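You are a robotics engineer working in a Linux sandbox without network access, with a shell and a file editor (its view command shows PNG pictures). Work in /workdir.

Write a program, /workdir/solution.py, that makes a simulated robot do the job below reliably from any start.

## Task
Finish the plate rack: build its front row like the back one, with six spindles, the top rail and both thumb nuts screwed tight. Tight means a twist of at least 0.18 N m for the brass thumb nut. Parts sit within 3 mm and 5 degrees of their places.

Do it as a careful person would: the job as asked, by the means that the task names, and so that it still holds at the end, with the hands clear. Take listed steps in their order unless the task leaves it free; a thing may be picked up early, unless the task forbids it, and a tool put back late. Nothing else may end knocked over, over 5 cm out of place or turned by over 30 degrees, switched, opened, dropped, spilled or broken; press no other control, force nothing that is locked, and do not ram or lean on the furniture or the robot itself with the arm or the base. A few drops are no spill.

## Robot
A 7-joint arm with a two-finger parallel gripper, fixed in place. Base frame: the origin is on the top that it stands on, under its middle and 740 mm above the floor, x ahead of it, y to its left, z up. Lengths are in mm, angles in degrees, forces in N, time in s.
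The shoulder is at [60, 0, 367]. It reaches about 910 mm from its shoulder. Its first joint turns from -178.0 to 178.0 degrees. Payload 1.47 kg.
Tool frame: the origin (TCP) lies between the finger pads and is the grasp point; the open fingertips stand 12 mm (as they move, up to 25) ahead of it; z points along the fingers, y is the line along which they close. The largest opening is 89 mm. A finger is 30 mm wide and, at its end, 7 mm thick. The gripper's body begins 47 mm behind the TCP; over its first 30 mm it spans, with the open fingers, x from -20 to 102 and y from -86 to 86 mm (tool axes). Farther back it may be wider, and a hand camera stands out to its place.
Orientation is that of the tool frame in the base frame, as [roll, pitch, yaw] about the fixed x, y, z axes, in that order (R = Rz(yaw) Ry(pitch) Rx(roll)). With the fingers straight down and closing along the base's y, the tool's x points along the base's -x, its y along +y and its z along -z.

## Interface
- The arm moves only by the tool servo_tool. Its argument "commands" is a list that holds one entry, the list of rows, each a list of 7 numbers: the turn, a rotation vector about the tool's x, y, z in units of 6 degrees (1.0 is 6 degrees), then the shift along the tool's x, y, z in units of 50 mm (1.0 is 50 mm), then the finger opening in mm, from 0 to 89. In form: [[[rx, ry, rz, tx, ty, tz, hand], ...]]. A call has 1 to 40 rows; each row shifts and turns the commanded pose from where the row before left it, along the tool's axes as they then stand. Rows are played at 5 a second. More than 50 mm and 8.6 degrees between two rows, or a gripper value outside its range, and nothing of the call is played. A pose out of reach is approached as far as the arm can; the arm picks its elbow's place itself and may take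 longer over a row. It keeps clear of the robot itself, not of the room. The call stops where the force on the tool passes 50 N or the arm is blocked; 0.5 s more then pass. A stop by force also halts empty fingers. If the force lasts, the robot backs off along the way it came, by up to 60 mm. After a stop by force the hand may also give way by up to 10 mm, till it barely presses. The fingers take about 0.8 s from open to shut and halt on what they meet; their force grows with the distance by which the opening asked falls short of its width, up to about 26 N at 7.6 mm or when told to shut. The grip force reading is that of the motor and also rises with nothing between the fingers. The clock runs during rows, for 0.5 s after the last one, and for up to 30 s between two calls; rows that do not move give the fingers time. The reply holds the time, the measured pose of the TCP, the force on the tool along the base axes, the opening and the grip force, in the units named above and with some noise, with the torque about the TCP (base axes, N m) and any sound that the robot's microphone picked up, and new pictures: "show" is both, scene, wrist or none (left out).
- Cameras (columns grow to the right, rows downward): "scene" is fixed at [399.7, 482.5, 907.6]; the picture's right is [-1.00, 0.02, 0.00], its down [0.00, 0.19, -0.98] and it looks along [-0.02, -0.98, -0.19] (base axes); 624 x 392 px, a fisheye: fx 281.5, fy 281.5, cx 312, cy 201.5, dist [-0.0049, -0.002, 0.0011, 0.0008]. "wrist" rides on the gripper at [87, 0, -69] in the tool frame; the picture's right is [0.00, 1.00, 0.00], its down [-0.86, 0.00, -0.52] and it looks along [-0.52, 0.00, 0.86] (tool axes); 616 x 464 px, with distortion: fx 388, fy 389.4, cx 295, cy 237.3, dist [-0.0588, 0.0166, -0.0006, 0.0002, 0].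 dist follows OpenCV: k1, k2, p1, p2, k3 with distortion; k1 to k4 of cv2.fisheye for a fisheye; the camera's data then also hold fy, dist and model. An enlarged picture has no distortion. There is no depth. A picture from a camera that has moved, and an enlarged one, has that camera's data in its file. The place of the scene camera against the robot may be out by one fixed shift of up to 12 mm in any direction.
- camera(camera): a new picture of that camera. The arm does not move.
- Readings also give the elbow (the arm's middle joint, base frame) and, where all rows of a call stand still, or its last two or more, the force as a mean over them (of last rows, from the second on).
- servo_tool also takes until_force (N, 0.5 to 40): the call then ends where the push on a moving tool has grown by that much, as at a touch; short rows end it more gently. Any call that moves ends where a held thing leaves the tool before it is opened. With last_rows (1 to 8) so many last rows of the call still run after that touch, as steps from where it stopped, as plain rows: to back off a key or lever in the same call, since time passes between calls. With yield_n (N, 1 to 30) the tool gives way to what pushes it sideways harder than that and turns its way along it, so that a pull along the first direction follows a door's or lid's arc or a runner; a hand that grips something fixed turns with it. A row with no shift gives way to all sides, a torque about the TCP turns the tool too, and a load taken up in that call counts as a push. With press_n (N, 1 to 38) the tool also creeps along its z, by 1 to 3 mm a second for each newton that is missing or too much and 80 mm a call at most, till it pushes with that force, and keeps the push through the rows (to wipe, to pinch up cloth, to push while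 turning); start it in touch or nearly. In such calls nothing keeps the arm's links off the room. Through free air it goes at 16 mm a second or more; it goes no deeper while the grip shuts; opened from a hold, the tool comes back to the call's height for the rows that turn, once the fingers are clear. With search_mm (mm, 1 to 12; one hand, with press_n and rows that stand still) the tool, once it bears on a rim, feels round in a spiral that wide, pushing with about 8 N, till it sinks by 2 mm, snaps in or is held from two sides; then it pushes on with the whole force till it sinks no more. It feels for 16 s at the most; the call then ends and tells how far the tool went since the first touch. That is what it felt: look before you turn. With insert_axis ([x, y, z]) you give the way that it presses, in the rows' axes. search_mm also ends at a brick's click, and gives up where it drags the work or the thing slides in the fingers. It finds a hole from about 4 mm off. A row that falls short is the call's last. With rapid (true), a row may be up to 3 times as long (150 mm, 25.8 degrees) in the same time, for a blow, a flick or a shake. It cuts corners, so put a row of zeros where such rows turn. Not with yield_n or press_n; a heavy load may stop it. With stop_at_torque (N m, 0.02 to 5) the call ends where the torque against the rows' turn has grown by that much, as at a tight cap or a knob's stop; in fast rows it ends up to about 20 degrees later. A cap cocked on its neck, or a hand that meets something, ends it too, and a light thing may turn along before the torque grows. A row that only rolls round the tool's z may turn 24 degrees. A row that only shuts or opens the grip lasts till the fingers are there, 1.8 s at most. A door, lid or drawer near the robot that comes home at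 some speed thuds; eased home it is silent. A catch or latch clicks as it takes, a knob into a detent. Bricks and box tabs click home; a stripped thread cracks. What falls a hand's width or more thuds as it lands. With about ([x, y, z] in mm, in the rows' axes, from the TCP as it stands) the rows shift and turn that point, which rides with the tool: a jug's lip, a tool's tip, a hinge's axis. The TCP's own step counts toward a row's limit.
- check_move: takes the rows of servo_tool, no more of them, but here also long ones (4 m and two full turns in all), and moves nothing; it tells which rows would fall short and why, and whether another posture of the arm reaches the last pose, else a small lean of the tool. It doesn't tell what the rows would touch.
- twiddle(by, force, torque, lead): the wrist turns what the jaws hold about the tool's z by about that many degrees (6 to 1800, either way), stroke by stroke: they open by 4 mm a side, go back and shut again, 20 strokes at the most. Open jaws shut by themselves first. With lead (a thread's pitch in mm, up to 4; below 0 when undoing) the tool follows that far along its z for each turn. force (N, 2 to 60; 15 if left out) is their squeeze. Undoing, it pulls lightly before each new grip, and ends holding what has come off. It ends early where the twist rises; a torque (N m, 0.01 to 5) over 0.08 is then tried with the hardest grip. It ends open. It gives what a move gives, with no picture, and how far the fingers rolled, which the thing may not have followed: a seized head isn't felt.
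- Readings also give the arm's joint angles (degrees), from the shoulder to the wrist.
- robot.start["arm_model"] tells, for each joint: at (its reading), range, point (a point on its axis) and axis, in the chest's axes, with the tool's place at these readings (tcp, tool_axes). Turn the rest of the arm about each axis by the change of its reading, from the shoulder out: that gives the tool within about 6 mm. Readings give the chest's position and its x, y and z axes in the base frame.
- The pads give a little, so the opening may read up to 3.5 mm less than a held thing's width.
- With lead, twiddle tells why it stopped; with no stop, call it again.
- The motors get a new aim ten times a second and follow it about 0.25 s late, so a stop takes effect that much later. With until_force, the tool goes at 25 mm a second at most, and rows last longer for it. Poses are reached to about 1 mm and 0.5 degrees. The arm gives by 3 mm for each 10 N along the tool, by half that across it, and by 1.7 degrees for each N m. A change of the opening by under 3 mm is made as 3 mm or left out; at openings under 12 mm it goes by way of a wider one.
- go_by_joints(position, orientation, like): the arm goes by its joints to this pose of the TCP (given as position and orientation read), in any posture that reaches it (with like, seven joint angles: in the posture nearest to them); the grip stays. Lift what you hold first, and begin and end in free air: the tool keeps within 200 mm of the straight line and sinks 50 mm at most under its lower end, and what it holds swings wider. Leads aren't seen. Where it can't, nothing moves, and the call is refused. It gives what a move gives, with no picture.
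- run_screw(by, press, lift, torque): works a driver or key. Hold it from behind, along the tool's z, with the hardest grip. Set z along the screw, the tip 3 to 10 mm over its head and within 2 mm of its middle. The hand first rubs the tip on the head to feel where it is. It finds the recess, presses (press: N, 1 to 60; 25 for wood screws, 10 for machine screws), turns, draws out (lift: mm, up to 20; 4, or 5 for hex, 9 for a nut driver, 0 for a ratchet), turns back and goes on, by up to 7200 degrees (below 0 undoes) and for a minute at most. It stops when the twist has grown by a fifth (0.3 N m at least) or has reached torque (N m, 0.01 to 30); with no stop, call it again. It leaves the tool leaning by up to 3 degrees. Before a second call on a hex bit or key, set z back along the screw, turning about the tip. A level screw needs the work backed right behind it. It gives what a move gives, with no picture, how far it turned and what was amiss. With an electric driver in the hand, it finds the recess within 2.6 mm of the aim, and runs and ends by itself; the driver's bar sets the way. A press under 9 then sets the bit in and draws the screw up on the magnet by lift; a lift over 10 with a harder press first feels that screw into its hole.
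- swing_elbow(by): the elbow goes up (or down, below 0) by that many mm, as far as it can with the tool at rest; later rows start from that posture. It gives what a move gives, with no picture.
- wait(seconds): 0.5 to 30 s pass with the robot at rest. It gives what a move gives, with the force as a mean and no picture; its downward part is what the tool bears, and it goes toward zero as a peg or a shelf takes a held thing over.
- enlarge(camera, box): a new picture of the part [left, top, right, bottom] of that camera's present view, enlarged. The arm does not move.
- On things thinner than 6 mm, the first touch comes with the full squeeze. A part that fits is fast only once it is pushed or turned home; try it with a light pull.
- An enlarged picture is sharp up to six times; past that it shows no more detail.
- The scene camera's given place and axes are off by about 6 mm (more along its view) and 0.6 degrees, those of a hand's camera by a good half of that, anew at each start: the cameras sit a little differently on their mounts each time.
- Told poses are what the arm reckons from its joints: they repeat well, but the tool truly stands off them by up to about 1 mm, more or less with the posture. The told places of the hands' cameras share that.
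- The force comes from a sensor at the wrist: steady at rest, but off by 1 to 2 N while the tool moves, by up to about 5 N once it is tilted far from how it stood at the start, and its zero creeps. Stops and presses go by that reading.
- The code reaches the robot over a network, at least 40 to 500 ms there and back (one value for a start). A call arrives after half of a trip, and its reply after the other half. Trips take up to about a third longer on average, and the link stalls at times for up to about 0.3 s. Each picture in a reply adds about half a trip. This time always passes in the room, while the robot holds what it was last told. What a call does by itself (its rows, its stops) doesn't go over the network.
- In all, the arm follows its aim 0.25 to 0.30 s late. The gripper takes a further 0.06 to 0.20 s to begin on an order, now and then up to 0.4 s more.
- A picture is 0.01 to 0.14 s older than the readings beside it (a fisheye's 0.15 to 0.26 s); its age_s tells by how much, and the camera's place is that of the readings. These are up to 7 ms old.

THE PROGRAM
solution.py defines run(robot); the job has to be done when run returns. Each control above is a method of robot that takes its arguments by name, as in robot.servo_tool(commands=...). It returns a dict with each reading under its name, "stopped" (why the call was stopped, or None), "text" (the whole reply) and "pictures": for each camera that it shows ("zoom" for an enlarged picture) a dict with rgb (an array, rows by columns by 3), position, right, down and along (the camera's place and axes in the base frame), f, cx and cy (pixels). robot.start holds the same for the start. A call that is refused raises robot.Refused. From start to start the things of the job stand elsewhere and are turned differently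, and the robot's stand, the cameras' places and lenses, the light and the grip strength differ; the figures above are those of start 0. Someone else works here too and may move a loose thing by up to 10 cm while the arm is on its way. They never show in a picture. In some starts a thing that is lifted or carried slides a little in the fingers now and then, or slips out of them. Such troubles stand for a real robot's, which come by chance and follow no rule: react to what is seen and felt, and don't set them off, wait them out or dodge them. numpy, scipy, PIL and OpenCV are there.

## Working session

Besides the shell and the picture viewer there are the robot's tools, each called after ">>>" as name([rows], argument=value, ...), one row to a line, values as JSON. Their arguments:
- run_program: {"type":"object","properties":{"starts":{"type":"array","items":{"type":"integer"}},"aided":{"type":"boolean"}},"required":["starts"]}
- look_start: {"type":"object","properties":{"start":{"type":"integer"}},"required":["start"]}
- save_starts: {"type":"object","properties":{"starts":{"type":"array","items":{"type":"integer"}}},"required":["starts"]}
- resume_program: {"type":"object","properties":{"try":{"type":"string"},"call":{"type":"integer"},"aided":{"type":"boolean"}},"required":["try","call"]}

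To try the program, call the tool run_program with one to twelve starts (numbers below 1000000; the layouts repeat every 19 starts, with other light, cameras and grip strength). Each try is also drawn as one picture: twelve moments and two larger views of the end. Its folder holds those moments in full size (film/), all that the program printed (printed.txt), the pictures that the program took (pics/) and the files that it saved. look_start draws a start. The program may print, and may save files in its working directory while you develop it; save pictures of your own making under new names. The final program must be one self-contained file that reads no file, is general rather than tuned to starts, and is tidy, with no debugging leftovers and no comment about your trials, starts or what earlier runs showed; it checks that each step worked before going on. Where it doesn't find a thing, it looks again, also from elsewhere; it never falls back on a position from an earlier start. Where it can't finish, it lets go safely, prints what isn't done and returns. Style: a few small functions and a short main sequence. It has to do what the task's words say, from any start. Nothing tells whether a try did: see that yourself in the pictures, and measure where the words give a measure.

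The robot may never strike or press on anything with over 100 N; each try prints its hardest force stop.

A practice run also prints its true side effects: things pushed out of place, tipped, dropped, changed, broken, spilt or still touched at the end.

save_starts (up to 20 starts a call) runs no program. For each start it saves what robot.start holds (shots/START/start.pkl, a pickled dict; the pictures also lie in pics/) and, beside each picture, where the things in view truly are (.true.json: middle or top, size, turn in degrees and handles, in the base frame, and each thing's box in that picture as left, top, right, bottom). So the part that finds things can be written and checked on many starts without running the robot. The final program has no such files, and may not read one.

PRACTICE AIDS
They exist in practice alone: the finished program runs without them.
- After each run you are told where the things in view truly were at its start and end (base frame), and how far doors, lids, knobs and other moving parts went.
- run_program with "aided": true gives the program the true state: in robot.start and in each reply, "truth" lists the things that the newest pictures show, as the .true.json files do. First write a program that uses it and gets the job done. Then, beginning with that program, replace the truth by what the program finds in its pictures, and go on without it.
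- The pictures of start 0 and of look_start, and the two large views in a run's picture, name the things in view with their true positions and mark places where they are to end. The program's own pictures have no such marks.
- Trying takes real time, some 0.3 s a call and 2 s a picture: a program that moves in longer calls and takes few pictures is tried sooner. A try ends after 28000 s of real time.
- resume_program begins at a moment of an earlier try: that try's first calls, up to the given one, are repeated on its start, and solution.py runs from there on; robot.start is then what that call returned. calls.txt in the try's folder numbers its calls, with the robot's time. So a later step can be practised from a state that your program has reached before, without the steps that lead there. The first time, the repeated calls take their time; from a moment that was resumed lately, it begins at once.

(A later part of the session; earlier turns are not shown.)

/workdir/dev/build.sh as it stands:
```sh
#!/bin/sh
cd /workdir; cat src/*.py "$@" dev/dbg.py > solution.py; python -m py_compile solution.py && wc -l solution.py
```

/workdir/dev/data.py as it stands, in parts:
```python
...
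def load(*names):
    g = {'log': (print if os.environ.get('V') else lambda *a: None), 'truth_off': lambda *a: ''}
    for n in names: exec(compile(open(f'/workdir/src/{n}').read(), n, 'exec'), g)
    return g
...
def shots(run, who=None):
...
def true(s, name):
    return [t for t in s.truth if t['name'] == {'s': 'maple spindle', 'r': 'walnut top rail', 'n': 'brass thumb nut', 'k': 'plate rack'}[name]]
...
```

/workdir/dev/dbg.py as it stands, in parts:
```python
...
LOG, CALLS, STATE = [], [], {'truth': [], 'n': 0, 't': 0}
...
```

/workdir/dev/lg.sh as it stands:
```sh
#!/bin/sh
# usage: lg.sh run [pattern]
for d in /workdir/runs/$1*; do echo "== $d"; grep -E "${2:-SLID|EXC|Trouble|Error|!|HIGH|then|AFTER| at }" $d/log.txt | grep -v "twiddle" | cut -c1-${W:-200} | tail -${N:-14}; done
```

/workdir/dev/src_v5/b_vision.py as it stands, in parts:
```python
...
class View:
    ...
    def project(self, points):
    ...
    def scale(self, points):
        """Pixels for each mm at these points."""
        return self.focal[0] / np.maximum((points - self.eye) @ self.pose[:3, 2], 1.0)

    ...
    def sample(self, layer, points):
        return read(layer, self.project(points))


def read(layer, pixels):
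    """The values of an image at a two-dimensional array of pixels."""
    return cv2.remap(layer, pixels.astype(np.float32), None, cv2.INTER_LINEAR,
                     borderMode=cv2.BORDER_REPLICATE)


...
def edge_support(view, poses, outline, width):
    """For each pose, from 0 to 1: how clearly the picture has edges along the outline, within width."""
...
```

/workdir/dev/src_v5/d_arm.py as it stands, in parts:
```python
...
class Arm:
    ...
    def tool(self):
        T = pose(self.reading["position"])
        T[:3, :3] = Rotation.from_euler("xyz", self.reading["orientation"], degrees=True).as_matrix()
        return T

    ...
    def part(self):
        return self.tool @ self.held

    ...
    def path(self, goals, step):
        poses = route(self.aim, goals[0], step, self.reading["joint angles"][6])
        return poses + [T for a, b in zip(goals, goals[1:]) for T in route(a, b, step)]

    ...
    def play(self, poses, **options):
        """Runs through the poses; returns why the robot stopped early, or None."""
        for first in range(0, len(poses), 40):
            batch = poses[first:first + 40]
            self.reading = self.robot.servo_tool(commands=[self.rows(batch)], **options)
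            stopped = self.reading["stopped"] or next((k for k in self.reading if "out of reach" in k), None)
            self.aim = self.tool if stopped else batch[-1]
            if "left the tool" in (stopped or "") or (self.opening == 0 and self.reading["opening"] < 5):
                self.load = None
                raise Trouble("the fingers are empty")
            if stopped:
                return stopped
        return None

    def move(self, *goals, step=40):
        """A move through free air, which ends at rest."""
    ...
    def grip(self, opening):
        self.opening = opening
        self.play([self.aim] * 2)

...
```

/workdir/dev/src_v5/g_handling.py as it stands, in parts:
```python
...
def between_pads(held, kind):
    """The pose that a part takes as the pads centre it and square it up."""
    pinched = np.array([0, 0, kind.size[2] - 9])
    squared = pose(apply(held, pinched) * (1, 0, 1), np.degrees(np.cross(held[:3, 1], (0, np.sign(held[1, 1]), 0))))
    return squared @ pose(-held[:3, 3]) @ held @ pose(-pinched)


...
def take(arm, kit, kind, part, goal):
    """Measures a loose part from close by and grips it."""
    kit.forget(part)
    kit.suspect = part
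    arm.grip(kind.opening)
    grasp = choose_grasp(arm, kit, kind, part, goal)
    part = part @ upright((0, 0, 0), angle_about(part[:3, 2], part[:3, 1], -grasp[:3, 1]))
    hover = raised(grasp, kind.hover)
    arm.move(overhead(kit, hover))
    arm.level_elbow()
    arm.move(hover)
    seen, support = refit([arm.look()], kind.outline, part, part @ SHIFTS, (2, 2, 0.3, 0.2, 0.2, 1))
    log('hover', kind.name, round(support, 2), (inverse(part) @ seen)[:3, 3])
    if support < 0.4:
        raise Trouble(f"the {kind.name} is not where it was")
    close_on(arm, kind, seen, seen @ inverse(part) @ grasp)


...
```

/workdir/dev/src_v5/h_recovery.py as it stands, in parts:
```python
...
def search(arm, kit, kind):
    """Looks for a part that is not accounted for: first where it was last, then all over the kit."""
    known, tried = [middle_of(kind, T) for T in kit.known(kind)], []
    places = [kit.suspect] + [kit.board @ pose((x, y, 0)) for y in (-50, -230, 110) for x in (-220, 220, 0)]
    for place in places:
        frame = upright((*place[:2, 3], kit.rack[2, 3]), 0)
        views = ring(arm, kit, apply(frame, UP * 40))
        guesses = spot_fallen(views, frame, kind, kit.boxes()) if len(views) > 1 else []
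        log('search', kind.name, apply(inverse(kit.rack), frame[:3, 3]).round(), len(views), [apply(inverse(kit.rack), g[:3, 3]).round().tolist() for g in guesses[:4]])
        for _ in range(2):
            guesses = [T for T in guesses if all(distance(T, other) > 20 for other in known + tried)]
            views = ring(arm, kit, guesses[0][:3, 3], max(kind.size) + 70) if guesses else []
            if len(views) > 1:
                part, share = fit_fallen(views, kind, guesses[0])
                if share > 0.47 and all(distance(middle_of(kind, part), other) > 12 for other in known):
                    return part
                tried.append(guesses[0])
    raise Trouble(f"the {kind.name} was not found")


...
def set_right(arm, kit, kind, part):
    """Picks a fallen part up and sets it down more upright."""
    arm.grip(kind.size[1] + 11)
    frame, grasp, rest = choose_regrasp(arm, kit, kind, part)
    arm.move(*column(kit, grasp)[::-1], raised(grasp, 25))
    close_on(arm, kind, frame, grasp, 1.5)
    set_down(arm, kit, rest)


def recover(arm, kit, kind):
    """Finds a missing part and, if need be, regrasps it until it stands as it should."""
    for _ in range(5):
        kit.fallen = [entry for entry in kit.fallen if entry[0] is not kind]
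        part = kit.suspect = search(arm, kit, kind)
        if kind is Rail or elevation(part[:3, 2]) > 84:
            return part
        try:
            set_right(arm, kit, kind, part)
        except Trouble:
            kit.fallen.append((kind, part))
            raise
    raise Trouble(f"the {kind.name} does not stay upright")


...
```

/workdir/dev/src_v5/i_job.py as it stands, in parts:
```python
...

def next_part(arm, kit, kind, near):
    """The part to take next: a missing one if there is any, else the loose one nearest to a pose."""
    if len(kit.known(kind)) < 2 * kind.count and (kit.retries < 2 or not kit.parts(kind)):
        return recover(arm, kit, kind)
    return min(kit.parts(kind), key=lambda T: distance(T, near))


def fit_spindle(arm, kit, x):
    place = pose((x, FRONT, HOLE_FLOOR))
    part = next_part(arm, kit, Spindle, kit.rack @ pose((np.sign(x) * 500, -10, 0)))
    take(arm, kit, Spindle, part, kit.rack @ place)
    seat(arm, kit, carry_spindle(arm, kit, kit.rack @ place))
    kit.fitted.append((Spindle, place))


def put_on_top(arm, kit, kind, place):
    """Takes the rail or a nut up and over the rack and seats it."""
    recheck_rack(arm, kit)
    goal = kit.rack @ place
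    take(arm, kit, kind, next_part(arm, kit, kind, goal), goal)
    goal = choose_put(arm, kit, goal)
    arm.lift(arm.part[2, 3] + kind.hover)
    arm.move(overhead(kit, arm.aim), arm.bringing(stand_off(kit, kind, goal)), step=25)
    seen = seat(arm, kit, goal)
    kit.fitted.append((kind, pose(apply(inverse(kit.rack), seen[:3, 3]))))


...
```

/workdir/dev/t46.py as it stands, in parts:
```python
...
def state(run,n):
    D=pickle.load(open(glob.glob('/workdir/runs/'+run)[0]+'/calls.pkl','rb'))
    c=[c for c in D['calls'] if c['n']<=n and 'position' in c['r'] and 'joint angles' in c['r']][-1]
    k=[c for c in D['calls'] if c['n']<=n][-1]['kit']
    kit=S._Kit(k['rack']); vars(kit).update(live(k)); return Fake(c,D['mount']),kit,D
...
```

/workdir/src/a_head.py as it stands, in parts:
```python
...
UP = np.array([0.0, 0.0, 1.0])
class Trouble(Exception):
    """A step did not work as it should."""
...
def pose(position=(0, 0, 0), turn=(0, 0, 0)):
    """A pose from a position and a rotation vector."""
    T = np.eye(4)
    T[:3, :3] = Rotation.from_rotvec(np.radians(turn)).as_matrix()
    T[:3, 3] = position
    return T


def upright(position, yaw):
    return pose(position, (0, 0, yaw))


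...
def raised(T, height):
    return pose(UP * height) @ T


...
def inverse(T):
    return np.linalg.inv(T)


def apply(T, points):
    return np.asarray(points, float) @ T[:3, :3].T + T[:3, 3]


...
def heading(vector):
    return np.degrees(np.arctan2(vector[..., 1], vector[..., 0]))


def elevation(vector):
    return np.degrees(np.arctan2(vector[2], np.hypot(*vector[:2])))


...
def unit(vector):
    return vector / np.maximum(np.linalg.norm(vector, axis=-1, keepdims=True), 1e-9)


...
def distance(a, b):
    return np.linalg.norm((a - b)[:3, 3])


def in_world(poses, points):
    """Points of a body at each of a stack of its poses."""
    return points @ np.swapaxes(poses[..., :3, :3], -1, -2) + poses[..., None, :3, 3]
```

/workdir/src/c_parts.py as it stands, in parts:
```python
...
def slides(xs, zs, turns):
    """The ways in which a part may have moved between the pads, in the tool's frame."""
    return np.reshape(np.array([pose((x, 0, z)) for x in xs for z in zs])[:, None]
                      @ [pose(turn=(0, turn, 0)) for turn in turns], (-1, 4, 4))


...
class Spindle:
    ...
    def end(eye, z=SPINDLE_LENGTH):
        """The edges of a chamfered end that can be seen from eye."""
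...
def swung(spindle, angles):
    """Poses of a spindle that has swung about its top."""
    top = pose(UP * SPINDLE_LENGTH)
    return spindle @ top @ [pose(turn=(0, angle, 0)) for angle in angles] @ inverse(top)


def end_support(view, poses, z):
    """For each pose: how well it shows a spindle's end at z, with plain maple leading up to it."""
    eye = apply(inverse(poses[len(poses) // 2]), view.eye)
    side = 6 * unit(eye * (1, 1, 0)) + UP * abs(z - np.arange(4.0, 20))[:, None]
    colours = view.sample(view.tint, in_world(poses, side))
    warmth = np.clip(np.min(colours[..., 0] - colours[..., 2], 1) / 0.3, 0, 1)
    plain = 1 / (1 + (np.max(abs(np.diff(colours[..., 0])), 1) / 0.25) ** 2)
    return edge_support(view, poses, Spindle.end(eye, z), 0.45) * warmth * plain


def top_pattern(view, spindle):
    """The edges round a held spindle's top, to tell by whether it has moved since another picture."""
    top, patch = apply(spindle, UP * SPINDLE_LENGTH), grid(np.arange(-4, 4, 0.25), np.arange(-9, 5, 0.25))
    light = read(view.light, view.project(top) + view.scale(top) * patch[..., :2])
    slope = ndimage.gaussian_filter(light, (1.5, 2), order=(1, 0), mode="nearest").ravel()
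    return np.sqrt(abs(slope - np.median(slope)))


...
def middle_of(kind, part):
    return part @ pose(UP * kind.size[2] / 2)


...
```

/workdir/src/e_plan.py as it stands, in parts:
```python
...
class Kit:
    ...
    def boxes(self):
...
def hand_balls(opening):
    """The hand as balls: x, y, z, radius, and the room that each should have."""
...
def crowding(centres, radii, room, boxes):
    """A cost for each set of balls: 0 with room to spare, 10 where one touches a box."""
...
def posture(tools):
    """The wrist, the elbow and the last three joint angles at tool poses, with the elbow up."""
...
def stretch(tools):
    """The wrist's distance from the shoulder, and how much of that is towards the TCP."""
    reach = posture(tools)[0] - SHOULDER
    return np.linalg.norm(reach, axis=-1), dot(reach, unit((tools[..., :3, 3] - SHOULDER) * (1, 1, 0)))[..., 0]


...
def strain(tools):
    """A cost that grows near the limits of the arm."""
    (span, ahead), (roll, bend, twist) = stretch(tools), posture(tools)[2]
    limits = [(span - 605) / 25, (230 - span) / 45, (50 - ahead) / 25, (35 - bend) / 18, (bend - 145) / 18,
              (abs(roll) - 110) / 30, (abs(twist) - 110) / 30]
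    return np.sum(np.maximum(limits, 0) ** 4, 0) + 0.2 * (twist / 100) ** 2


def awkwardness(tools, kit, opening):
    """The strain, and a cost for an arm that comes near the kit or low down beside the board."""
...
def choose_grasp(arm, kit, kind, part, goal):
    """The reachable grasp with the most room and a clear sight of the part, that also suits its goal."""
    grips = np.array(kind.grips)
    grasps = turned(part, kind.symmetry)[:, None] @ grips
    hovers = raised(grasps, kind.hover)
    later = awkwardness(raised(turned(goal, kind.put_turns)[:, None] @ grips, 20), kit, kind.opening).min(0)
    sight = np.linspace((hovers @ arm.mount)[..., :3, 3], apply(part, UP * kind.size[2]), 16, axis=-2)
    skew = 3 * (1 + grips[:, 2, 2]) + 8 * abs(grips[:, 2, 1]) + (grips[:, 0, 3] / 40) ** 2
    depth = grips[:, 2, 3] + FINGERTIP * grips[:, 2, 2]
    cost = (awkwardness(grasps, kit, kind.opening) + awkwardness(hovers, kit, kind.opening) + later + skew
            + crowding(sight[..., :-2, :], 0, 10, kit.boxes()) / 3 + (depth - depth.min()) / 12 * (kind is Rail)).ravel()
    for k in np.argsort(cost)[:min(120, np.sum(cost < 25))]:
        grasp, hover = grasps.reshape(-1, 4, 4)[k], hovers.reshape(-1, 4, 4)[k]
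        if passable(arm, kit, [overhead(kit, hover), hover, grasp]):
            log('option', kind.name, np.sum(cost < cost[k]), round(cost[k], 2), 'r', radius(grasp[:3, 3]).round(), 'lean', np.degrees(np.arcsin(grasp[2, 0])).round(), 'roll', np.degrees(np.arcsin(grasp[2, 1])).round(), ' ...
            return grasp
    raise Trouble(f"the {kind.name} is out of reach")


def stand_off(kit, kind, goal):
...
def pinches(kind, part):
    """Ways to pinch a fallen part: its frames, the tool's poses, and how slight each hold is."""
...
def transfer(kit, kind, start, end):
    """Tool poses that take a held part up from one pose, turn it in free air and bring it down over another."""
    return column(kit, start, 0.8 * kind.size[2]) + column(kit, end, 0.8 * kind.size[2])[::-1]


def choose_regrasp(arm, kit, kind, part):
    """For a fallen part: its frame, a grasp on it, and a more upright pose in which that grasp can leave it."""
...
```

>>> run_program(starts=[111,112,114,116,119,122,46], aided=true)

```text
start 111: the program ran to its end; ended at 298 s after 241 calls; force stops 0; side effects: none; picture: runs/032_start111/film.png
truly, at the start (base frame, mm): plate rack middle [550.0, 68.0, 111.0], turned -135.0 degrees; maple spindle middle [665.0, 292.0, 100.0], turned -135.0 degrees; maple spindle middle [714.0, 243.0, 100.0], turned -135.0 degrees; maple spindle middle [764.0, 194.0, 100.0], turned -135.0 degrees; maple spindle middle [328.0, -50.0, 100.0], turned -135.0 degrees; maple spindle middle [378.0, -99.0, 100.0], turned -135.0 degrees; maple spindle middle [427.0, -148.0, 100.0], turned -135.0 degrees; walnut top rail middle [439.0, 177.0, 33.0], turned -135.0 degrees; brass thumb nut middle [611.0, 345.0, 22.0], turned -135.0 degrees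; brass thumb nut middle [274.0, 3.0, 22.0], turned -135.0 degrees
truly, at the end (base frame, mm): plate rack middle [550.0, 68.0, 111.0], turned -135.0 degrees; maple spindle middle [551.0, 155.0, 104.0], turned -165.0 degrees; maple spindle middle [521.0, 125.0, 104.0], turned -149.0 degrees; maple spindle middle [580.0, 185.0, 104.0], turned -149.0 degrees; maple spindle middle [463.0, 66.0, 104.0], turned -120.0 degrees; maple spindle middle [492.0, 95.0, 104.0], turned -120.0 degrees; maple spindle middle [433.0, 36.0, 104.0], turned -120.0 degrees; walnut top rail middle [439.0, 177.0, 33.0], turned -135.0 degrees; brass thumb nut middle [274.0, 3.0, 22.0], turned -135.0 degrees; plate rack kit board middle [525.0, 93.0, 19.0], turned -135.0 degrees
end 241 297.9

start 112: the program ran to its end; ended at 309 s after 249 calls; force stops 0; side effects: none; picture: runs/032_start112/film.png
truly, at the start (base frame, mm): plate rack middle [414.0, 417.0, 111.0], turned -89.0 degrees; maple spindle middle [335.0, 656.0, 100.0], turned -89.0 degrees; maple spindle middle [405.0, 657.0, 100.0], turned -89.0 degrees; maple spindle middle [475.0, 658.0, 100.0], turned -89.0 degrees; maple spindle middle [343.0, 176.0, 100.0], turned -89.0 degrees; maple spindle middle [413.0, 177.0, 100.0], turned -89.0 degrees; maple spindle middle [483.0, 178.0, 100.0], turned -89.0 degrees; walnut top rail middle [259.0, 415.0, 33.0], turned -89.0 degrees; brass thumb nut middle [276.0, 636.0, 22.0], turned 37.0 degrees; brass thumb nut middle [268.0, 175.0, 22.0], turned -89.0 degrees
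truly, at the end (base frame, mm): plate rack middle [414.0, 417.0, 111.0], turned -89.0 degrees; maple spindle middle [353.0, 479.0, 104.0], turned -104.0 degrees; maple spindle middle [354.0, 437.0, 104.0], turned -13.0 degrees; maple spindle middle [352.0, 521.0, 104.0], turned -119.0 degrees; maple spindle middle [355.0, 353.0, 104.0], turned -74.0 degrees; maple spindle middle [354.0, 395.0, 104.0], turned -74.0 degrees; maple spindle middle [355.0, 311.0, 104.0], turned -59.0 degrees; walnut top rail middle [259.0, 415.0, 33.0], turned -89.0 degrees; brass thumb nut middle [276.0, 636.0, 22.0], turned 37.0 degrees; brass thumb nut middle [268.0, 175.0, 22.0], turned -89.0 degrees; plate rack kit board middle [379.0, 417.0, 19.0], turned -89.0 degrees
end 249 308.8

start 114: the program ran to its end; ended at 301 s after 252 calls; force stops 0; side effects: none; picture: runs/032_start114/film.png
truly, at the start (base frame, mm): plate rack middle [574.0, 78.0, 231.0], turned 90.0 degrees; maple spindle middle [648.0, -163.0, 220.0], turned 90.0 degrees; maple spindle middle [578.0, -162.0, 220.0], turned 90.0 degrees; maple spindle middle [508.0, -162.0, 220.0], turned 90.0 degrees; maple spindle middle [650.0, 317.0, 220.0], turned 90.0 degrees; maple spindle middle [580.0, 318.0, 220.0], turned 90.0 degrees; maple spindle middle [510.0, 318.0, 220.0], turned 90.0 degrees; walnut top rail middle [729.0, 77.0, 153.0], turned 90.0 degrees; brass thumb nut middle [723.0, -163.0, 142.0], turned 90.0 degrees; brass thumb nut middle [725.0, 317.0, 142.0], turned 90.0 degrees
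truly, at the end (base frame, mm): plate rack middle [574.0, 78.0, 231.0], turned 90.0 degrees; maple spindle middle [634.0, 14.0, 224.0], turned 134.0 degrees; maple spindle middle [634.0, 56.0, 224.0], turned 135.0 degrees; maple spindle middle [634.0, -27.0, 224.0], turned 91.0 degrees; maple spindle middle [634.0, 141.0, 224.0], turned 90.0 degrees; maple spindle middle [634.0, 98.0, 224.0], turned 90.0 degrees; maple spindle middle [634.0, 182.0, 224.0], turned 87.0 degrees; walnut top rail middle [729.0, 77.0, 153.0], turned 90.0 degrees; brass thumb nut middle [723.0, -163.0, 142.0], turned 90.0 degrees; plate rack kit board middle [609.0, 78.0, 139.0], turned 90.0 degrees
end 252 301.2

start 116: the program ran to its end; ended at 351 s after 258 calls; force stops 0; side effects: none; picture: runs/032_start116/film.png
truly, at the start (base frame, mm): plate rack middle [358.0, 155.0, 111.0], turned -92.0 degrees; maple spindle middle [292.0, 398.0, 100.0], turned -92.0 degrees; maple spindle middle [362.0, 395.0, 100.0], turned -92.0 degrees; maple spindle middle [432.0, 393.0, 100.0], turned -92.0 degrees; maple spindle middle [275.0, -82.0, 100.0], turned -92.0 degrees; maple spindle middle [344.0, -84.0, 100.0], turned -92.0 degrees; maple spindle middle [414.0, -87.0, 100.0], turned -92.0 degrees; walnut top rail middle [203.0, 161.0, 33.0], turned -92.0 degrees; brass thumb nut middle [217.0, 401.0, 22.0], turned -92.0 degrees; brass thumb nut middle [200.0, -79.0, 22.0], turned -92.0 degrees; bored cabinet door middle [275.0, 750.0, 10.0], turned -90.0 degrees
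truly, at the end (base frame, mm): plate rack middle [358.0, 155.0, 111.0], turned -92.0 degrees; maple spindle middle [301.0, 220.0, 104.0], turned -107.0 degrees; maple spindle middle [299.0, 178.0, 104.0], turned -107.0 degrees; maple spindle middle [302.0, 262.0, 104.0], turned -93.0 degrees; maple spindle middle [296.0, 95.0, 104.0], turned -47.0 degrees; maple spindle middle [297.0, 137.0, 104.0], turned -48.0 degrees; maple spindle middle [294.0, 53.0, 104.0], turned -47.0 degrees; walnut top rail middle [203.0, 161.0, 33.0], turned -92.0 degrees; brass thumb nut middle [200.0, -79.0, 22.0], turned -92.0 degrees; plate rack kit board middle [323.0, 157.0, 19.0], turned -92.0 degrees
end 258 350.9

start 119: the program ran to its end; ended at 299 s after 246 calls; force stops 0; side effects: none; picture: runs/032_start119/film.png
truly, at the start (base frame, mm): plate rack middle [401.0, -331.0, 111.0], turned 180.0 degrees; maple spindle middle [641.0, -257.0, 100.0], turned 180.0 degrees; maple spindle middle [641.0, -327.0, 100.0], turned 180.0 degrees; maple spindle middle [641.0, -397.0, 100.0], turned 180.0 degrees; maple spindle middle [161.0, -255.0, 100.0], turned 180.0 degrees; maple spindle middle [161.0, -325.0, 100.0], turned 180.0 degrees; maple spindle middle [161.0, -395.0, 100.0], turned 180.0 degrees; walnut top rail middle [401.0, -176.0, 33.0], turned 180.0 degrees; brass thumb nut middle [641.0, -182.0, 22.0], turned 180.0 degrees; brass thumb nut middle [161.0, -180.0, 22.0], turned 180.0 degrees; plate rack kit board middle [401.0, -296.0, 19.0], turned 180.0 degrees
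truly, at the end (base frame, mm): plate rack middle [401.0, -331.0, 111.0], turned 180.0 degrees; maple spindle middle [464.0, -271.0, 104.0], turned 165.0 degrees; maple spindle middle [422.0, -271.0, 104.0], turned 165.0 degrees; maple spindle middle [506.0, -271.0, 104.0], turned 165.0 degrees; maple spindle middle [338.0, -271.0, 104.0], turned -165.0 degrees; maple spindle middle [380.0, -271.0, 104.0], turned -150.0 degrees; maple spindle middle [296.0, -270.0, 104.0], turned -150.0 degrees; walnut top rail middle [401.0, -176.0, 33.0], turned 180.0 degrees; brass thumb nut middle [641.0, -182.0, 22.0], turned 180.0 degrees; brass thumb nut middle [161.0, -180.0, 22.0], turned 180.0 degrees; plate rack kit board middle [401.0, -296.0, 19.0], turned 180.0 degrees
end 246 299.4

start 122: the program ran to its end; ended at 351 s after 249 calls; force stops 0; side effects: none; picture: runs/032_start122/film.png
truly, at the start (base frame, mm): plate rack middle [350.0, 112.0, 111.0], turned -89.0 degrees; maple spindle middle [272.0, 351.0, 100.0], turned -89.0 degrees; maple spindle middle [342.0, 352.0, 100.0], turned -89.0 degrees; maple spindle middle [412.0, 353.0, 100.0], turned -89.0 degrees; maple spindle middle [279.0, -129.0, 100.0], turned -89.0 degrees; maple spindle middle [349.0, -128.0, 100.0], turned -89.0 degrees; maple spindle middle [419.0, -127.0, 100.0], turned -89.0 degrees; walnut top rail middle [195.0, 109.0, 33.0], turned -89.0 degrees; brass thumb nut middle [182.0, 330.0, 22.0], turned -5.0 degrees; brass thumb nut middle [204.0, -131.0, 22.0], turned -89.0 degrees; plate rack kit board middle [315.0, 111.0, 19.0], turned -89.0 degrees
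truly, at the end (base frame, mm): plate rack middle [350.0, 112.0, 111.0], turned -89.0 degrees; maple spindle middle [289.0, 174.0, 104.0], turned -119.0 degrees; maple spindle middle [290.0, 132.0, 104.0], turned -104.0 degrees; maple spindle middle [289.0, 216.0, 104.0], turned -89.0 degrees; maple spindle middle [291.0, 48.0, 104.0], turned -29.0 degrees; maple spindle middle [291.0, 90.0, 104.0], turned -29.0 degrees; maple spindle middle [292.0, 6.0, 104.0], turned -45.0 degrees; walnut top rail middle [195.0, 109.0, 33.0], turned -89.0 degrees; brass thumb nut middle [182.0, 330.0, 22.0], turned -5.0 degrees; brass thumb nut middle [204.0, -131.0, 22.0], turned -89.0 degrees; plate rack kit board middle [315.0, 111.0, 19.0], turned -89.0 degrees
end 249 351.2

start 46: the program ran to its end; ended at 391 s after 261 calls; force stops 0; side effects: none; picture: runs/032_start46/film.png
truly, at the start (base frame, mm): plate rack middle [350.0, 112.0, 111.0], turned -89.0 degrees; maple spindle middle [272.0, 351.0, 100.0], turned -89.0 degrees; maple spindle middle [342.0, 352.0, 100.0], turned -89.0 degrees; maple spindle middle [412.0, 353.0, 100.0], turned -89.0 degrees; maple spindle middle [279.0, -129.0, 100.0], turned -89.0 degrees; maple spindle middle [349.0, -128.0, 100.0], turned -89.0 degrees; maple spindle middle [419.0, -127.0, 100.0], turned -89.0 degrees; walnut top rail middle [195.0, 109.0, 33.0], turned -89.0 degrees; brass thumb nut middle [182.0, 330.0, 22.0], turned -5.0 degrees; brass thumb nut middle [204.0, -131.0, 22.0], turned -89.0 degrees; cup hinge middle [520.0, 485.0, 22.0], turned -94.0 degrees; cup hinge middle [570.0, 483.0, 22.0], turned -88.0 degrees; plate rack kit board middle [315.0, 111.0, 19.0], turned -89.0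 degrees; cup hinge middle [621.0, 487.0, 22.0], turned -87.0 degrees; cup hinge middle [517.0, 558.0, 22.0], turned -92.0 degrees; cup hinge middle [569.0, 562.0, 22.0], turned -89.0 degrees
truly, at the end (base frame, mm): plate rack middle [350.0, 112.0, 111.0], turned -89.0 degrees; maple spindle middle [289.0, 174.0, 104.0], turned -119.0 degrees; maple spindle middle [290.0, 132.0, 104.0], turned -103.0 degrees; maple spindle middle [289.0, 216.0, 104.0], turned -89.0 degrees; maple spindle middle [291.0, 48.0, 104.0], turned -29.0 degrees; maple spindle middle [291.0, 90.0, 104.0], turned -28.0 degrees; maple spindle middle [292.0, 6.0, 104.0], turned -45.0 degrees; walnut top rail middle [195.0, 109.0, 33.0], turned -89.0 degrees; brass thumb nut middle [182.0, 330.0, 22.0], turned -5.0 degrees; brass thumb nut middle [204.0, -131.0, 22.0], turned -89.0 degrees; plate rack kit board middle [315.0, 111.0, 19.0], turned -89.0 degrees
end 261 391.0
```

```bash
cd /workdir && N=8 dev/lg.sh 032 "SLID|TROUBLE|felt " | head -40; cat > dev/t49.py <<'E'
import sys; sys.path.insert(0,'/workdir/dev'); from data import *
def cases():
    out=[]
    for run in sorted(glob.glob('runs/032_*')):
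        ex=pickle.load(open(run+'/calls.pkl','rb'))['extra']
        for s in shots(run,['watch_spindle']):
            if s.n in ex and 'see_gap' in s.who and not ex[s.n][2]: out.append((s,s.tool@ex[s.n][0],ex[s.n][1]))
    s={s.n:s for s in shots('runs/030_start46')}
    t=min(true(s[45],'s'),key=lambda t:np.linalg.norm(np.array(t['centre'][:2])-s[45].tool[:2,3])); T0=upright((*t['centre'][:2],t['foot_top_z'][0]),heading(s[45].tool[:3,1])+90)
    out.append((s[47],s[47].tool@between_pads(inverse(s[45].tool)@T0,Spindle)@pose(-UP*36.3),36.3))
    return out
def unslid():
    out=[]
    for run in sorted(glob.glob('runs/030_*')+glob.glob('runs/028_*')):
        for s in shots(run,['watch_spindle'])[::4]:
            if 'see_gap' not in s.who: continue
            t=min(true(s,'s'),key=lambda t:np.linalg.norm(np.array(t['centre'][:2])-s.tool[:2,3]))
            T=upright(np.array(t['centre'])-UP*86,heading(s.tool[:3,1])+90)
            if t['tilt']<1: out.append((s,T,0))
    return out
def score(cs,f):
    bad=[]
    for i,(s,T,sl) in enumerate(cs):
        if not hasattr(s,'v'): s.v=s.load()
        e=(inverse(T)@f(s.v,T@pose(UP*sl)))[2,3]
        if abs(e)>4: bad.append((i,round(sl),round(e)))
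    return bad
if __name__=='__main__':
    cs=cases(); b=score(cs,follow_top); print(len(b),len(cs),b)
    cs=unslid(); b=score(cs,follow_top); print(len(b),len(cs),b)
E
time python dev/t49.py
```

```text
== /workdir/runs/032_start111
== /workdir/runs/032_start112
[60 86s] felt -0.1
[63 88s] felt spindle [30. 33. 33.] 0.8 [2.7 0.  0.4] true-seen [ 0.3  0.5 -0.8] tilt 1
== /workdir/runs/032_start114
== /workdir/runs/032_start116
== /workdir/runs/032_start119
== /workdir/runs/032_start122
== /workdir/runs/032_start46bash:  7928 Killed                     python dev/t49.py

real	2m14.584s
user	0m20.155s
sys	0m38.964s
```

```bash
cd /workdir && free -m | head -2; python - <<'E'
s=open('/workdir/dev/t49.py').read()
s=s.replace("""        if not hasattr(s,'v'): s.v=s.load()
        e=(inverse(T)@f(s.v,T@pose(UP*sl)))[2,3]""","""        e=(inverse(T)@f(s.load(),T@pose(UP*sl)))[2,3]""")
s=s.replace("""    cs=cases(); b=score(cs,follow_top); print(len(b),len(cs),b)
    cs=unslid(); b=score(cs,follow_top); print(len(b),len(cs),b)""","""    cs=cases() if sys.argv[1]=='s' else unslid(); b=score(cs,follow_top); print(len(b),len(cs),b)""")
open('/workdir/dev/t49.py','w').write(s)
E
export OMP_NUM_THREADS=1; time (python dev/t49.py s & python dev/t49.py u; wait)
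```

```text
               total        used        free      shared  buff/cache   available
Mem:            3984         255        3827          13          52        3729
0 146 []
14 306 [(39, 32, 32), (40, 32, 32), (43, 32, 32), (71, 29, 29), (149, 21, -9), (228, 17, 17), (243, 29, 29), (261, 27, 16), (264, 27, -8), (265, 27, -8), (269, 17, 17), (275, 17, -9), (277, 21, 5), (305, 36, 28)]
real	0m21.153s
user	0m29.838s
sys	0m1.956s
```

```bash
cd /workdir && cat > dev/t50.py <<'E'
import sys; sys.path.insert(0,'/workdir/dev'); from t49 import *
moves = slides(range(-6, 7, 2), -np.arange(-4, 46, 0.4), [0])
def feats(s,T,sl):
    view=s.load(); sp=T@pose(UP*sl); E=[];C=[]
    for W in swung(sp,(0,-10,10,-20,20)):
        P=sp@moves@inverse(sp)@W; eye=apply(inverse(P[len(P)//2]),view.eye)
        E.append(edge_support(view,P,Spindle.end(eye),.45))
        side=6*unit(eye*(1,1,0))+UP*abs(172-np.arange(4.,60))[:,None]
        c=view.sample(view.tint,in_world(P,side))
        d=abs(np.diff(c[...,0])); w=c[...,0]-c[...,2]
        C.append(np.stack([w[:,:16].min(1),w.min(1),d[:,:15].max(1),d[:,:30].max(1),d.max(1),c[:,:16,0].mean(1),c[...,0].max(1)-c[:,:4,0].mean(1),np.ptp(w,axis=1)],-1))
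    rows=view.project(in_world(sp@moves,UP[None]*172))[:,0,1]; top=apply(sp,UP*172)
    return dict(E=np.float32(E),C=np.float32(C),rows=rows,unmoved=abs(rows-view.project(top)[1])<1.5*view.scale(top),sl=sl,name=(s.run,s.n))
cs=cases() if sys.argv[1]=='s' else unslid()
pickle.dump([feats(*c) for c in cs],open(f'/tmp/feat_{sys.argv[1]}.pkl','wb'))
E
export OMP_NUM_THREADS=1; (python dev/t50.py s & python dev/t50.py u; wait)
cat > dev/t51.py <<'E'
import sys; sys.path.insert(0,'/workdir/dev'); from data import *
moves = slides(range(-6, 7, 2), -np.arange(-4, 46, 0.4), [0]); aside=abs(moves[:,0,3])
F=pickle.load(open('/tmp/feat_s.pkl','rb'))+pickle.load(open('/tmp/feat_u.pkl','rb'))
def ev(g,name):
    bad=[];mg=[]
    for i,f in enumerate(F):
        sup=(f['E']*g(*np.moveaxis(f['C'],-1,0))).max(0)*(1-aside/30)*np.where(f['unmoved'],1.3,1); b=np.argmax(sup)
        z=0 if f['unmoved'][b] else -moves[np.argmin(abs(f['rows']-f['rows'][b])+99*aside)][2,3]
        zs=-moves[np.argmin(abs(f['rows'][:,None]-f['rows'][aside==0]),1)+np.flatnonzero(aside==0)[0]][:,2,3]; good=abs(zs-f['sl'])<4
        mg.append(sup[good].max()/(sup[~good].max()+1e-9))
        if abs(z-f['sl'])>4: bad.append((i,round(f['sl']),round(z)))
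    print(name,len(bad),'margin',np.percentile(mg,[2,5,15,50]).round(2),bad[:8])
cl=lambda x:np.clip(x,0,1); so=lambda x,s:1/(1+(x/s)**2)
ev(lambda w,W,d1,d2,d3,b,dk,pw:cl(w/.3)*so(d1,.25),'now')
for t in (.3,.15,.08):
  for s in (.25,.15): ev(lambda w,W,d1,d2,d3,b,dk,pw:cl(w/t)*so(d3,s),f'long w{t} s{s}')
for k in (.5,1,2): ev(lambda w,W,d1,d2,d3,b,dk,pw:cl(W/.15)*so(d3,.25)*so(dk,k),f'dark {k}')
for k in (.3,.6): ev(lambda w,W,d1,d2,d3,b,dk,pw:cl(W/.15)*so(d3,.25)*so(pw,k),f'hue {k}')
E
python dev/t51.py
```

```text
now 14 margin [0.95 1.05 1.15 1.33] [(39, 32, 0), (40, 32, 0), (43, 32, 0), (71, 29, 0), (149, 21, 30), (228, 17, 0), (243, 29, 0), (261, 27, 11)]
long w0.3 s0.25 7 margin [1.05 1.12 1.21 1.4 ] [(149, 21, 30), (264, 27, 34), (265, 27, 35), (269, 17, 26), (275, 17, 26), (277, 21, 16), (403, 0, 12)]
long w0.3 s0.15 7 margin [1.02 1.11 1.2  1.38] [(149, 21, 30), (264, 27, 34), (265, 27, 35), (269, 17, 26), (275, 17, 26), (403, 0, 12), (412, 0, 9)]
long w0.15 s0.25 4 margin [1.07 1.13 1.21 1.4 ] [(149, 21, 30), (264, 27, 22), (269, 17, 26), (403, 0, 12)]
long w0.15 s0.15 5 margin [1.05 1.11 1.2  1.38] [(149, 21, 30), (264, 27, 22), (269, 17, 26), (403, 0, 12), (412, 0, 9)]
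long w0.08 s0.25 4 margin [1.07 1.13 1.21 1.4 ] [(149, 21, 30), (261, 27, 22), (264, 27, 22), (403, 0, 12)]
long w0.08 s0.15 5 margin [1.05 1.11 1.2  1.38] [(149, 21, 30), (261, 27, 22), (264, 27, 22), (403, 0, 12), (412, 0, 9)]
dark 0.5 41 margin [0.73 0.88 1.1  1.33] [(0, 27, 46), (1, 27, 46), (2, 27, 45), (3, 27, 45), (4, 27, 46), (5, 27, 46), (6, 27, 44), (7, 27, 46)]
dark 1 8 margin [1.01 1.08 1.18 1.34] [(6, 27, 44), (149, 21, 30), (264, 27, 22), (277, 21, 16), (364, 0, 13), (403, 0, 12), (408, 0, 46), (412, 0, 9)]
dark 2 5 margin [1.07 1.12 1.21 1.38] [(149, 21, 30), (264, 27, 22), (277, 21, 16), (403, 0, 12), (412, 0, 9)]
hue 0.3 18 margin [0.9  1.02 1.15 1.34] [(149, 21, 30), (193, 21, 40), (194, 21, 35), (220, 27, 44), (264, 27, 34), (265, 27, 34), (266, 27, 34), (273, 17, 27)]
hue 0.6 5 margin [1.05 1.12 1.2  1.38] [(149, 21, 30), (264, 27, 34), (273, 17, 27), (403, 0, 12), (412, 0, 9)]
```

```bash
cd /workdir && python - <<'E'
s=open('dev/t50.py').read()
s=s.replace("np.ptp(w,axis=1)],-1))","np.ptp(w,axis=1),np.linalg.norm(fc[:,0]-c[:,0],axis=-1),np.linalg.norm(fc[:,1]-c[:,0],axis=-1)],-1))")
s=s.replace("        d=abs(np.diff","        fc=view.sample(view.tint,in_world(P,np.array([UP*172,UP*172-7*unit(eye*(1,1,0))])))\n        d=abs(np.diff")
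open('dev/t50.py','w').write(s)
s=open('dev/t51.py').read()
s=s[:s.index("ev(lambda w,W,d1,d2,d3,b,dk,pw:cl(w/.3)*so(d1")]+'''
for k in (.03,.08,.2,.5):
  ev(lambda w,W,d1,d2,d3,b,dk,pw,f,g:cl(w/.15)*so(d3,.25)*f/(f+k),f'face {k}')
  ev(lambda w,W,d1,d2,d3,b,dk,pw,f,g:cl(w/.15)*so(d3,.25)*np.maximum(f,g)/(np.maximum(f,g)+k),f'max {k}')
  ev(lambda w,W,d1,d2,d3,b,dk,pw,f,g:cl(w/.15)*so(d3,.25)*g/(g+k),f'beyond {k}')
'''
open('dev/t51.py','w').write(s)
E
export OMP_NUM_THREADS=1; (python dev/t50.py s & python dev/t50.py u; wait); python dev/t51.py
```

```text
face 0.03 2 margin [1.12 1.19 1.31 1.6 ] [(264, 27, 22), (403, 0, 12)]
max 0.03 4 margin [1.07 1.13 1.22 1.4 ] [(149, 21, 30), (264, 27, 22), (269, 17, 26), (403, 0, 12)]
beyond 0.03 8 margin [1.01 1.09 1.17 1.35] [(95, 17, 26), (112, 29, 40), (149, 21, 30), (162, 33, 40), (241, 29, 36), (264, 27, 22), (269, 17, 26), (288, 29, 24)]
face 0.08 2 margin [1.12 1.2  1.35 1.69] [(264, 27, 22), (403, 0, 12)]
max 0.08 4 margin [1.08 1.13 1.22 1.4 ] [(149, 21, 30), (264, 27, 22), (269, 17, 26), (403, 0, 12)]
beyond 0.08 21 margin [0.95 1.01 1.11 1.31] [(52, 17, 30), (69, 29, 40), (71, 29, 40), (95, 17, 26), (97, 17, 26), (104, 21, 30), (112, 29, 40), (129, 27, 36)]
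face 0.2 2 margin [1.08 1.17 1.34 1.89] [(60, 21, 0), (264, 27, 22)]
max 0.2 3 margin [1.06 1.13 1.23 1.4 ] [(149, 21, 30), (264, 27, 22), (269, 17, 26)]
beyond 0.2 51 margin [0.86 0.9  1.04 1.27] [(10, 17, 26), (11, 17, 26), (12, 17, 26), (13, 17, 26), (52, 17, 30), (54, 17, 30), (65, 21, 40), (66, 21, 40)]
face 0.5 12 margin [0.94 1.13 1.38 1.99] [(45, 27, 7), (46, 27, 46), (48, 27, 46), (50, 27, 10), (51, 27, 12), (60, 21, 0), (264, 27, 22), (314, 0, 46)]
max 0.5 8 margin [1.01 1.1  1.23 1.4 ] [(6, 27, 44), (264, 27, 22), (265, 27, 22), (384, 0, 6), (402, 0, 46), (410, 0, 46), (412, 0, 44), (449, 0, 10)]
beyond 0.5 87 margin [0.76 0.85 0.96 1.21] [(6, 27, 44), (10, 17, 26), (11, 17, 26), (12, 17, 26), (13, 17, 26), (18, 21, 36), (20, 21, 36), (26, 29, 39)]
```

```bash
cd /workdir && python - <<'E'
p='src/c_parts.py'; s=open(p).read()
a=s.index("def end_support("); b=s.index("def top_pattern(")
s=s[:a]+'''def end_support(view, poses, z):
    """For each pose: how well it shows a spindle's end at z, with plain maple leading up to it."""
    eye = apply(inverse(poses[len(poses) // 2]), view.eye)
    side = 6 * unit(eye * (1, 1, 0)) + UP * abs(z - np.arange(4.0, 60 if z else 20))[:, None]
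    colours, face = (view.sample(view.tint, in_world(poses, points)) for points in (side, UP[None] * z))
    warmth = np.clip(np.min(colours[:, :16, 0] - colours[:, :16, 2], 1) / 0.15, 0, 1)
    plain = 1 / (1 + (np.max(abs(np.diff(colours[..., 0])), 1) / 0.25) ** 2)
    step = np.linalg.norm(face[:, 0] - colours[:, 0], axis=-1)
    return edge_support(view, poses, Spindle.end(eye, z), 0.45) * warmth * plain * (step / (step + 0.1) if z else 1)


'''+s[b:]
open(p,'w').write(s)
E
export OMP_NUM_THREADS=1; (python dev/t49.py s & python dev/t49.py u; wait)
```

```text
1 146 [(97, 0, -12)]
1 306 [(264, 27, 4)]
```

```bash
cd /workdir && dev/build.sh && cat > dev/t52.py <<'E'
import sys; sys.path.insert(0,'/workdir/dev'); from t47 import *
import collections
def why(arm,kit,goals):
    balls=hand_balls(arm.opening); P=np.array(arm.path(goals,10)); cr=crowding(in_world(P,balls[:,:3]),*balls[:,3:].T,kit.boxes()); sp,ah=stretch(P); b=posture(P)[2][1]
    k=np.argmax(cr); r=[]
    if cr.max()>=9: r.append(f'hit@{round(10*k/len(P))}')
    if sp.max()>=640: r.append(f'far@{round(10*np.argmax(sp)/len(P))}')
    if sp.min()<=140: r.append('near')
    if b.min()<=5 or b.max()>=175: r.append(f'bend@{round(10*np.argmin(b)/len(P))}')
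    C[tuple(r)]+=1; return not r
S.passable=why
for kind,ids in ((Nut,(2,12,35,45)),(Spindle,(2,24,25,31))):
  for i in ids:
    C=collections.Counter(); rng=np.random.default_rng(i); k=sorted(LAY)[i%len(LAY)]
    arm,kit,T,info=(spindle_case if kind is Spindle else nut_case)(rng,k); arm.opening=kind.size[1]+11
    try: choose_regrasp(arm,kit,kind,T)
    except Trouble: pass
    print(kind.name,i,k,info,dict(C))
E
python dev/t52.py
```

```text
1649 solution.py
thumb nut 2 2 ([129.0, -143.0, 8.0], 180) {('hit@2',): 17}
thumb nut 12 12 ([179.0, -151.0, 8.0], 180) {('hit@2',): 1, ('hit@3', 'far@6'): 2, ('hit@3', 'far@7'): 3, ('far@8',): 1, ('far@7',): 4, ('far@6',): 1, ('hit@4',): 2, ('hit@4', 'far@7'): 4, ('hit@4', 'far@6'): 4, ('hit@4', 'far@3'): 2, ('hit@5', 'far@4'): 2, ('hit@5', 'far@7'): 1}
thumb nut 35 16 ([-198.0, -31.0, 8.0], 180) {('hit@3',): 1}
thumb nut 45 7 ([207.0, -58.0, 8.0], 180) {('hit@10',): 4, ('hit@3', 'bend@3'): 1}
spindle 2 2 (np.int64(5), [185.0, -81.0, 6.0], 94) {('hit@3', 'bend@3'): 3}
spindle 24 5 (np.int64(2), [-61.0, 1.0, 28.0], -5) {('hit@3',): 6, ('hit@2',): 6}
spindle 25 6 (np.int64(3), [-15.0, -12.0, 28.0], 0) {('hit@1',): 28, ('hit@2',): 85, ('hit@3', 'far@7'): 6, ('hit@3',): 22, ('hit@2', 'far@7'): 6, ('hit@2', 'far@6'): 3}
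spindle 31 12 (np.int64(3), [81.0, -2.0, 28.0], 12) {('hit@2', 'far@6'): 87, ('hit@2',): 43, ('hit@2', 'far@7'): 2}
```

```bash
cd /workdir && python - <<'E'
def sub(p,a,b):
    s=open(p).read(); assert s.count(a)==1,(p,a,s.count(a)); open(p,'w').write(s.replace(a,b))
sub('src/e_plan.py','''    """The reachable grasp with the most room and a clear sight of the part, that also suits its goal."""
    grips = np.array(kind.grips)''','''    """The reachable grasp with the most room and a clear sight of the part that suits its goal, or None."""
    arm.opening, grips = kind.opening, np.array(kind.grips)''')
sub('src/e_plan.py','''    raise Trouble(f"the {kind.name} is out of reach")

''','''    return None

''')
sub('src/g_handling.py','''    arm.grip(kind.opening)
    grasp = choose_grasp(arm, kit, kind, part, goal)
''','''    grasp = choose_grasp(arm, kit, kind, part, goal)
    if grasp is None:
        raise Trouble(f"the {kind.name} is out of reach")
''')
sub('src/h_recovery.py','''def recover(arm, kit, kind):
    """Finds a missing part and, if need be, regrasps it until it stands as it should."""''','''def recover(arm, kit, kind, goal):
    """Finds a missing part and, if need be, regrasps it until it can be taken to its goal."""''')
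sub('src/h_recovery.py','''        if kind is Rail or elevation(part[:3, 2]) > 84:
            return part''','''        if elevation(part[:3, 2]) > (55 if kind is Rail else 84) and choose_grasp(arm, kit, kind, part, goal) is not None:
            return part''')
sub('src/h_recovery.py','''                if share > 0.47 and all(distance(middle_of(kind, part), other) > 12 for other in known):
                    return part''','''                if share > 0.47 and crowding(middle_of(kind, part)[None, :3, 3], 0, 2, kit.boxes()) == 0:
                    return part''')
sub('src/i_job.py','''def next_part(arm, kit, kind, near):''','''def next_part(arm, kit, kind, goal, near):''')
sub('src/i_job.py','''        return recover(arm, kit, kind)''','''        return recover(arm, kit, kind, goal)''')
sub('src/i_job.py','''next_part(arm, kit, Spindle, kit.rack @ pose(''','''next_part(arm, kit, Spindle, kit.rack @ place, kit.rack @ pose(''')
sub('src/i_job.py','''next_part(arm, kit, kind, goal), goal)''','''next_part(arm, kit, kind, goal, goal), goal)''')
E
dev/build.sh; cat > dev/t53.py <<'E'
import sys; sys.path.insert(0,'/workdir/dev'); from t46 import *
for run,n,kind in (('031_start100',586,Nut),('031_start107',316,Rail),('031_start110',292,Rail),('031_start103',335,Spindle)):
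    arm,kit,D=state(run,n); part=kit.suspect; arm.opening=kind.size[1]+(11 if kind is not Rail else 5)
    print(run,apply(inverse(kit.rack),part[:3,3]).round()); S.LOG.clear()
    try: choose_regrasp(arm,kit,kind,part)
    except Trouble as t: print(t)
    print(*S.LOG,sep='\n')
    fr,g,sl=pinches(kind,part); st=strain(g); c=sl+awkwardness(g,kit,arm.opening); k=np.argmin(c); print('best',c[k].round(1),'strain',st[k].round(1),apply(inverse(kit.rack),apply(g[k],UP*25)).round(),stretch(g[k]))
E
python dev/t53.py
```

```text
1650 solution.py
031_start100 [ 277. -181.   -0.]
[0 0s] regrasp options 26 78
[0 0s] regrasp 3.1 2.8 1.5 leans [-45, -45] tip at [-11.3  -0.   13.3] rest [ 249.2 -150.1    0. ] 0 [43. 47.  3.]
best 2.8 strain 0.0 [ 288. -178.   13.] (np.float64(239.6940222571905), array(185.9))
031_start107 [  -5. -109.   -0.]
[0 0s] regrasp options 16 30
[0 0s] regrasp 11.0 10.8 6.9 leans [-30, -30] tip at [139.1   0.   14.1] rest [  -0.5 -155.    10. ] 0 [30. 74. 67.]
best 10.8 strain 0.1 [-145. -109.   14.] (np.float64(577.1401559385874), array(568.))
031_start110 [  -1. -128.    9.]
[0 0s] regrasp options 12 21
[0 0s] regrasp 15.8 13.6 9.5 leans [-45, -44] tip at [140.7   1.   17.7] rest [   0.5 -155.1   13.8] 15 [43. 80. 58.]
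best 10.4 strain 4.3 [ 144. -129.   14.] (np.float64(640.9034807707857), array(630.1))
031_start103 [ 72. -23.  29.]
the fallen spindle is out of reach
[0 0s] regrasp options 116 135
best 5.5 strain 2.9 [ 103. -192.   29.] (np.float64(172.69304260737357), array(154.5))
```

```bash
cd /workdir && python - <<'E'
def sub(p,a,b):
    s=open(p).read(); assert s.count(a)==1,(p,a,s.count(a)); open(p,'w').write(s.replace(a,b))
sub('src/h_recovery.py','arm.grip(kind.size[1] + 11)','arm.grip(min(kind.size[1] + 11, kind.opening - 1))')
sub('src/e_plan.py','''bring it down over another."""
''','''bring it down over another."""
    if kind is Rail:
        return [raised(start, 30), raised(end, 30)]
''')
E
python dev/calls.py runs/031_start107 281 285 | cut -c1-120; python dev/calls.py runs/031_start110 259 263 | cut -c1-120;  python dev/calls.py runs/031_start100 548 552 | cut -c1-120
python dev/resume.py '031_start107' 283 'kit.suspect = kit.rack @ pose((0, -60, 0))
persist(arm, kit, put_on_top, Rail, pose((0, FRONT, RAIL_TOP - RAIL_HEIGHT)))'
```

```text
281 servo_tool ['play', 'play', 'move'] 348.5 [640.9, 82.6, 367.3] [-180.0, 0.4, 87.2] [0.1, -0.1, -0.4] 0.0   []
282 servo_tool ['play', 'play', 'grip'] 349.9 [640.9, 82.6, 367.3] [-180.0, 0.4, 87.2] [0.2, -0.2, -0.4] 13.9   []
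283 servo_tool ['play', 'play', 'move'] 351.7 [640.6, 82.5, 380.6] [-180.0, 0.4, 87.2] [0.1, -0.1, -0.4] 13.9   []
284 servo_tool ['play', 'play', 'move'] 355.5 [524.2, 81.7, 510.1] [179.9, -31.1, 10.0] [0.9, -0.8, 0.8] 88.7   []
285 camera ['look', 'look_from', 'recheck_rack'] None None None None None   []
259 servo_tool ['play', 'play', 'move'] 339.6 [646.3, 83.5, 367.0] [-179.9, 0.0, 86.5] [-0.4, 0.0, -0.4] 0.0   [([708.0,
260 servo_tool ['play', 'play', 'grip'] 341.1 [646.3, 83.5, 366.9] [180.0, 0.0, 86.5] [-0.3, 0.0, -0.3] 14.0   [([708.0,
261 servo_tool ['play', 'play', 'move'] 342.9 [646.8, 83.3, 379.3] [180.0, 0.0, 86.5] [-0.4, -0.1, -0.5] 14.0   [([708.0
262 servo_tool ['play', 'play', 'move'] 346.8 [529.7, 81.2, 508.9] [179.9, -30.9, 10.0] [0.1, -0.1, -0.2] 88.9   [([708.
263 camera ['look', 'look_from', 'recheck_rack'] None None None None None   [([708.0, 79.0, 151.0], 153)]
548 servo_tool ['play', 'play', 'move'] 983.6 [253.3, -268.9, 257.5] [-180.0, 24.0, -45.1] [-0.2, 0.4, -1.1] 0.0   []
549 servo_tool ['play', 'play', 'grip'] 985.1 [253.3, -268.9, 257.5] [-180.0, 24.0, -45.1] [-0.3, 0.5, -1.0] 14.0   []
550 servo_tool ['play', 'play', 'move'] 986.9 [253.1, -269.6, 264.0] [-180.0, 24.0, -45.1] [-0.5, 0.1, -0.8] 14.0   []
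551 servo_tool ['play', 'play', 'move'] 989.4 [373.7, -324.6, 388.2] [179.9, -30.8, -45.8] [-0.1, 0.4, -0.2] 88.8   []
552 swing_elbow ['level_elbow', 'look_from', 'recheck_rack'] 990.4 [373.7, -324.7, 388.3] [179.9, -30.8, -45.8] [0.1, 0.
1658 solution.py
/workdir/runs/031_start107 ['play', 'play', 'move', 'rise', 'let_go', 'persist'] servo_tool
```

>>> resume_program(try="031_start107", call=283, aided=true)

```text
start 107: the program ran to its end; ended at 678 s after 210 calls; force stops 0; side effects: none; picture: runs/033_start107/film.png
truly, at the start (base frame, mm): plate rack middle [582.0, 87.0, 231.0], turned 87.0 degrees; maple spindle middle [644.0, -157.0, 220.0], turned 87.0 degrees; maple spindle middle [574.0, -153.0, 220.0], turned 87.0 degrees; maple spindle middle [504.0, -150.0, 220.0], turned 87.0 degrees; maple spindle middle [669.0, 322.0, 220.0], turned 87.0 degrees; maple spindle middle [599.0, 326.0, 220.0], turned 87.0 degrees; maple spindle middle [529.0, 330.0, 220.0], turned 87.0 degrees; walnut top rail middle [737.0, 79.0, 153.0], turned 87.0 degrees; brass thumb nut middle [710.0, -177.0, 142.0], turned 154.0 degrees; brass thumb nut middle [744.0, 319.0, 142.0], turned 87.0 degrees
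truly, at the end (base frame, mm): plate rack middle [582.0, 87.0, 231.0], turned 87.0 degrees; maple spindle middle [638.0, 21.0, 224.0], turned 132.0 degrees; maple spindle middle [641.0, 63.0, 224.0], turned 132.0 degrees; maple spindle middle [636.0, -21.0, 224.0], turned 72.0 degrees; maple spindle middle [645.0, 147.0, 224.0], turned 82.0 degrees; maple spindle middle [643.0, 105.0, 224.0], turned 87.0 degrees; maple spindle middle [647.0, 188.0, 224.0], turned 72.0 degrees; walnut top rail middle [690.0, 76.0, 143.0], turned 87.0 degrees; brass thumb nut middle [744.0, 319.0, 142.0], turned 87.0 degrees; plate rack kit board middle [617.0, 85.0, 139.0], turned 87.0 degrees
Trouble: the fallen top rail is out of reach.
Trouble: the fallen top rail is out of reach.
Trouble: the fallen top rail is out of reach.
Trouble: the fallen top rail is out of reach.
Trouble: the fallen top rail is out of reach.
Trouble: the fallen top rail is out of reach.
<run_path>.Trouble: 6 attempts failed
end 208 677.6
```

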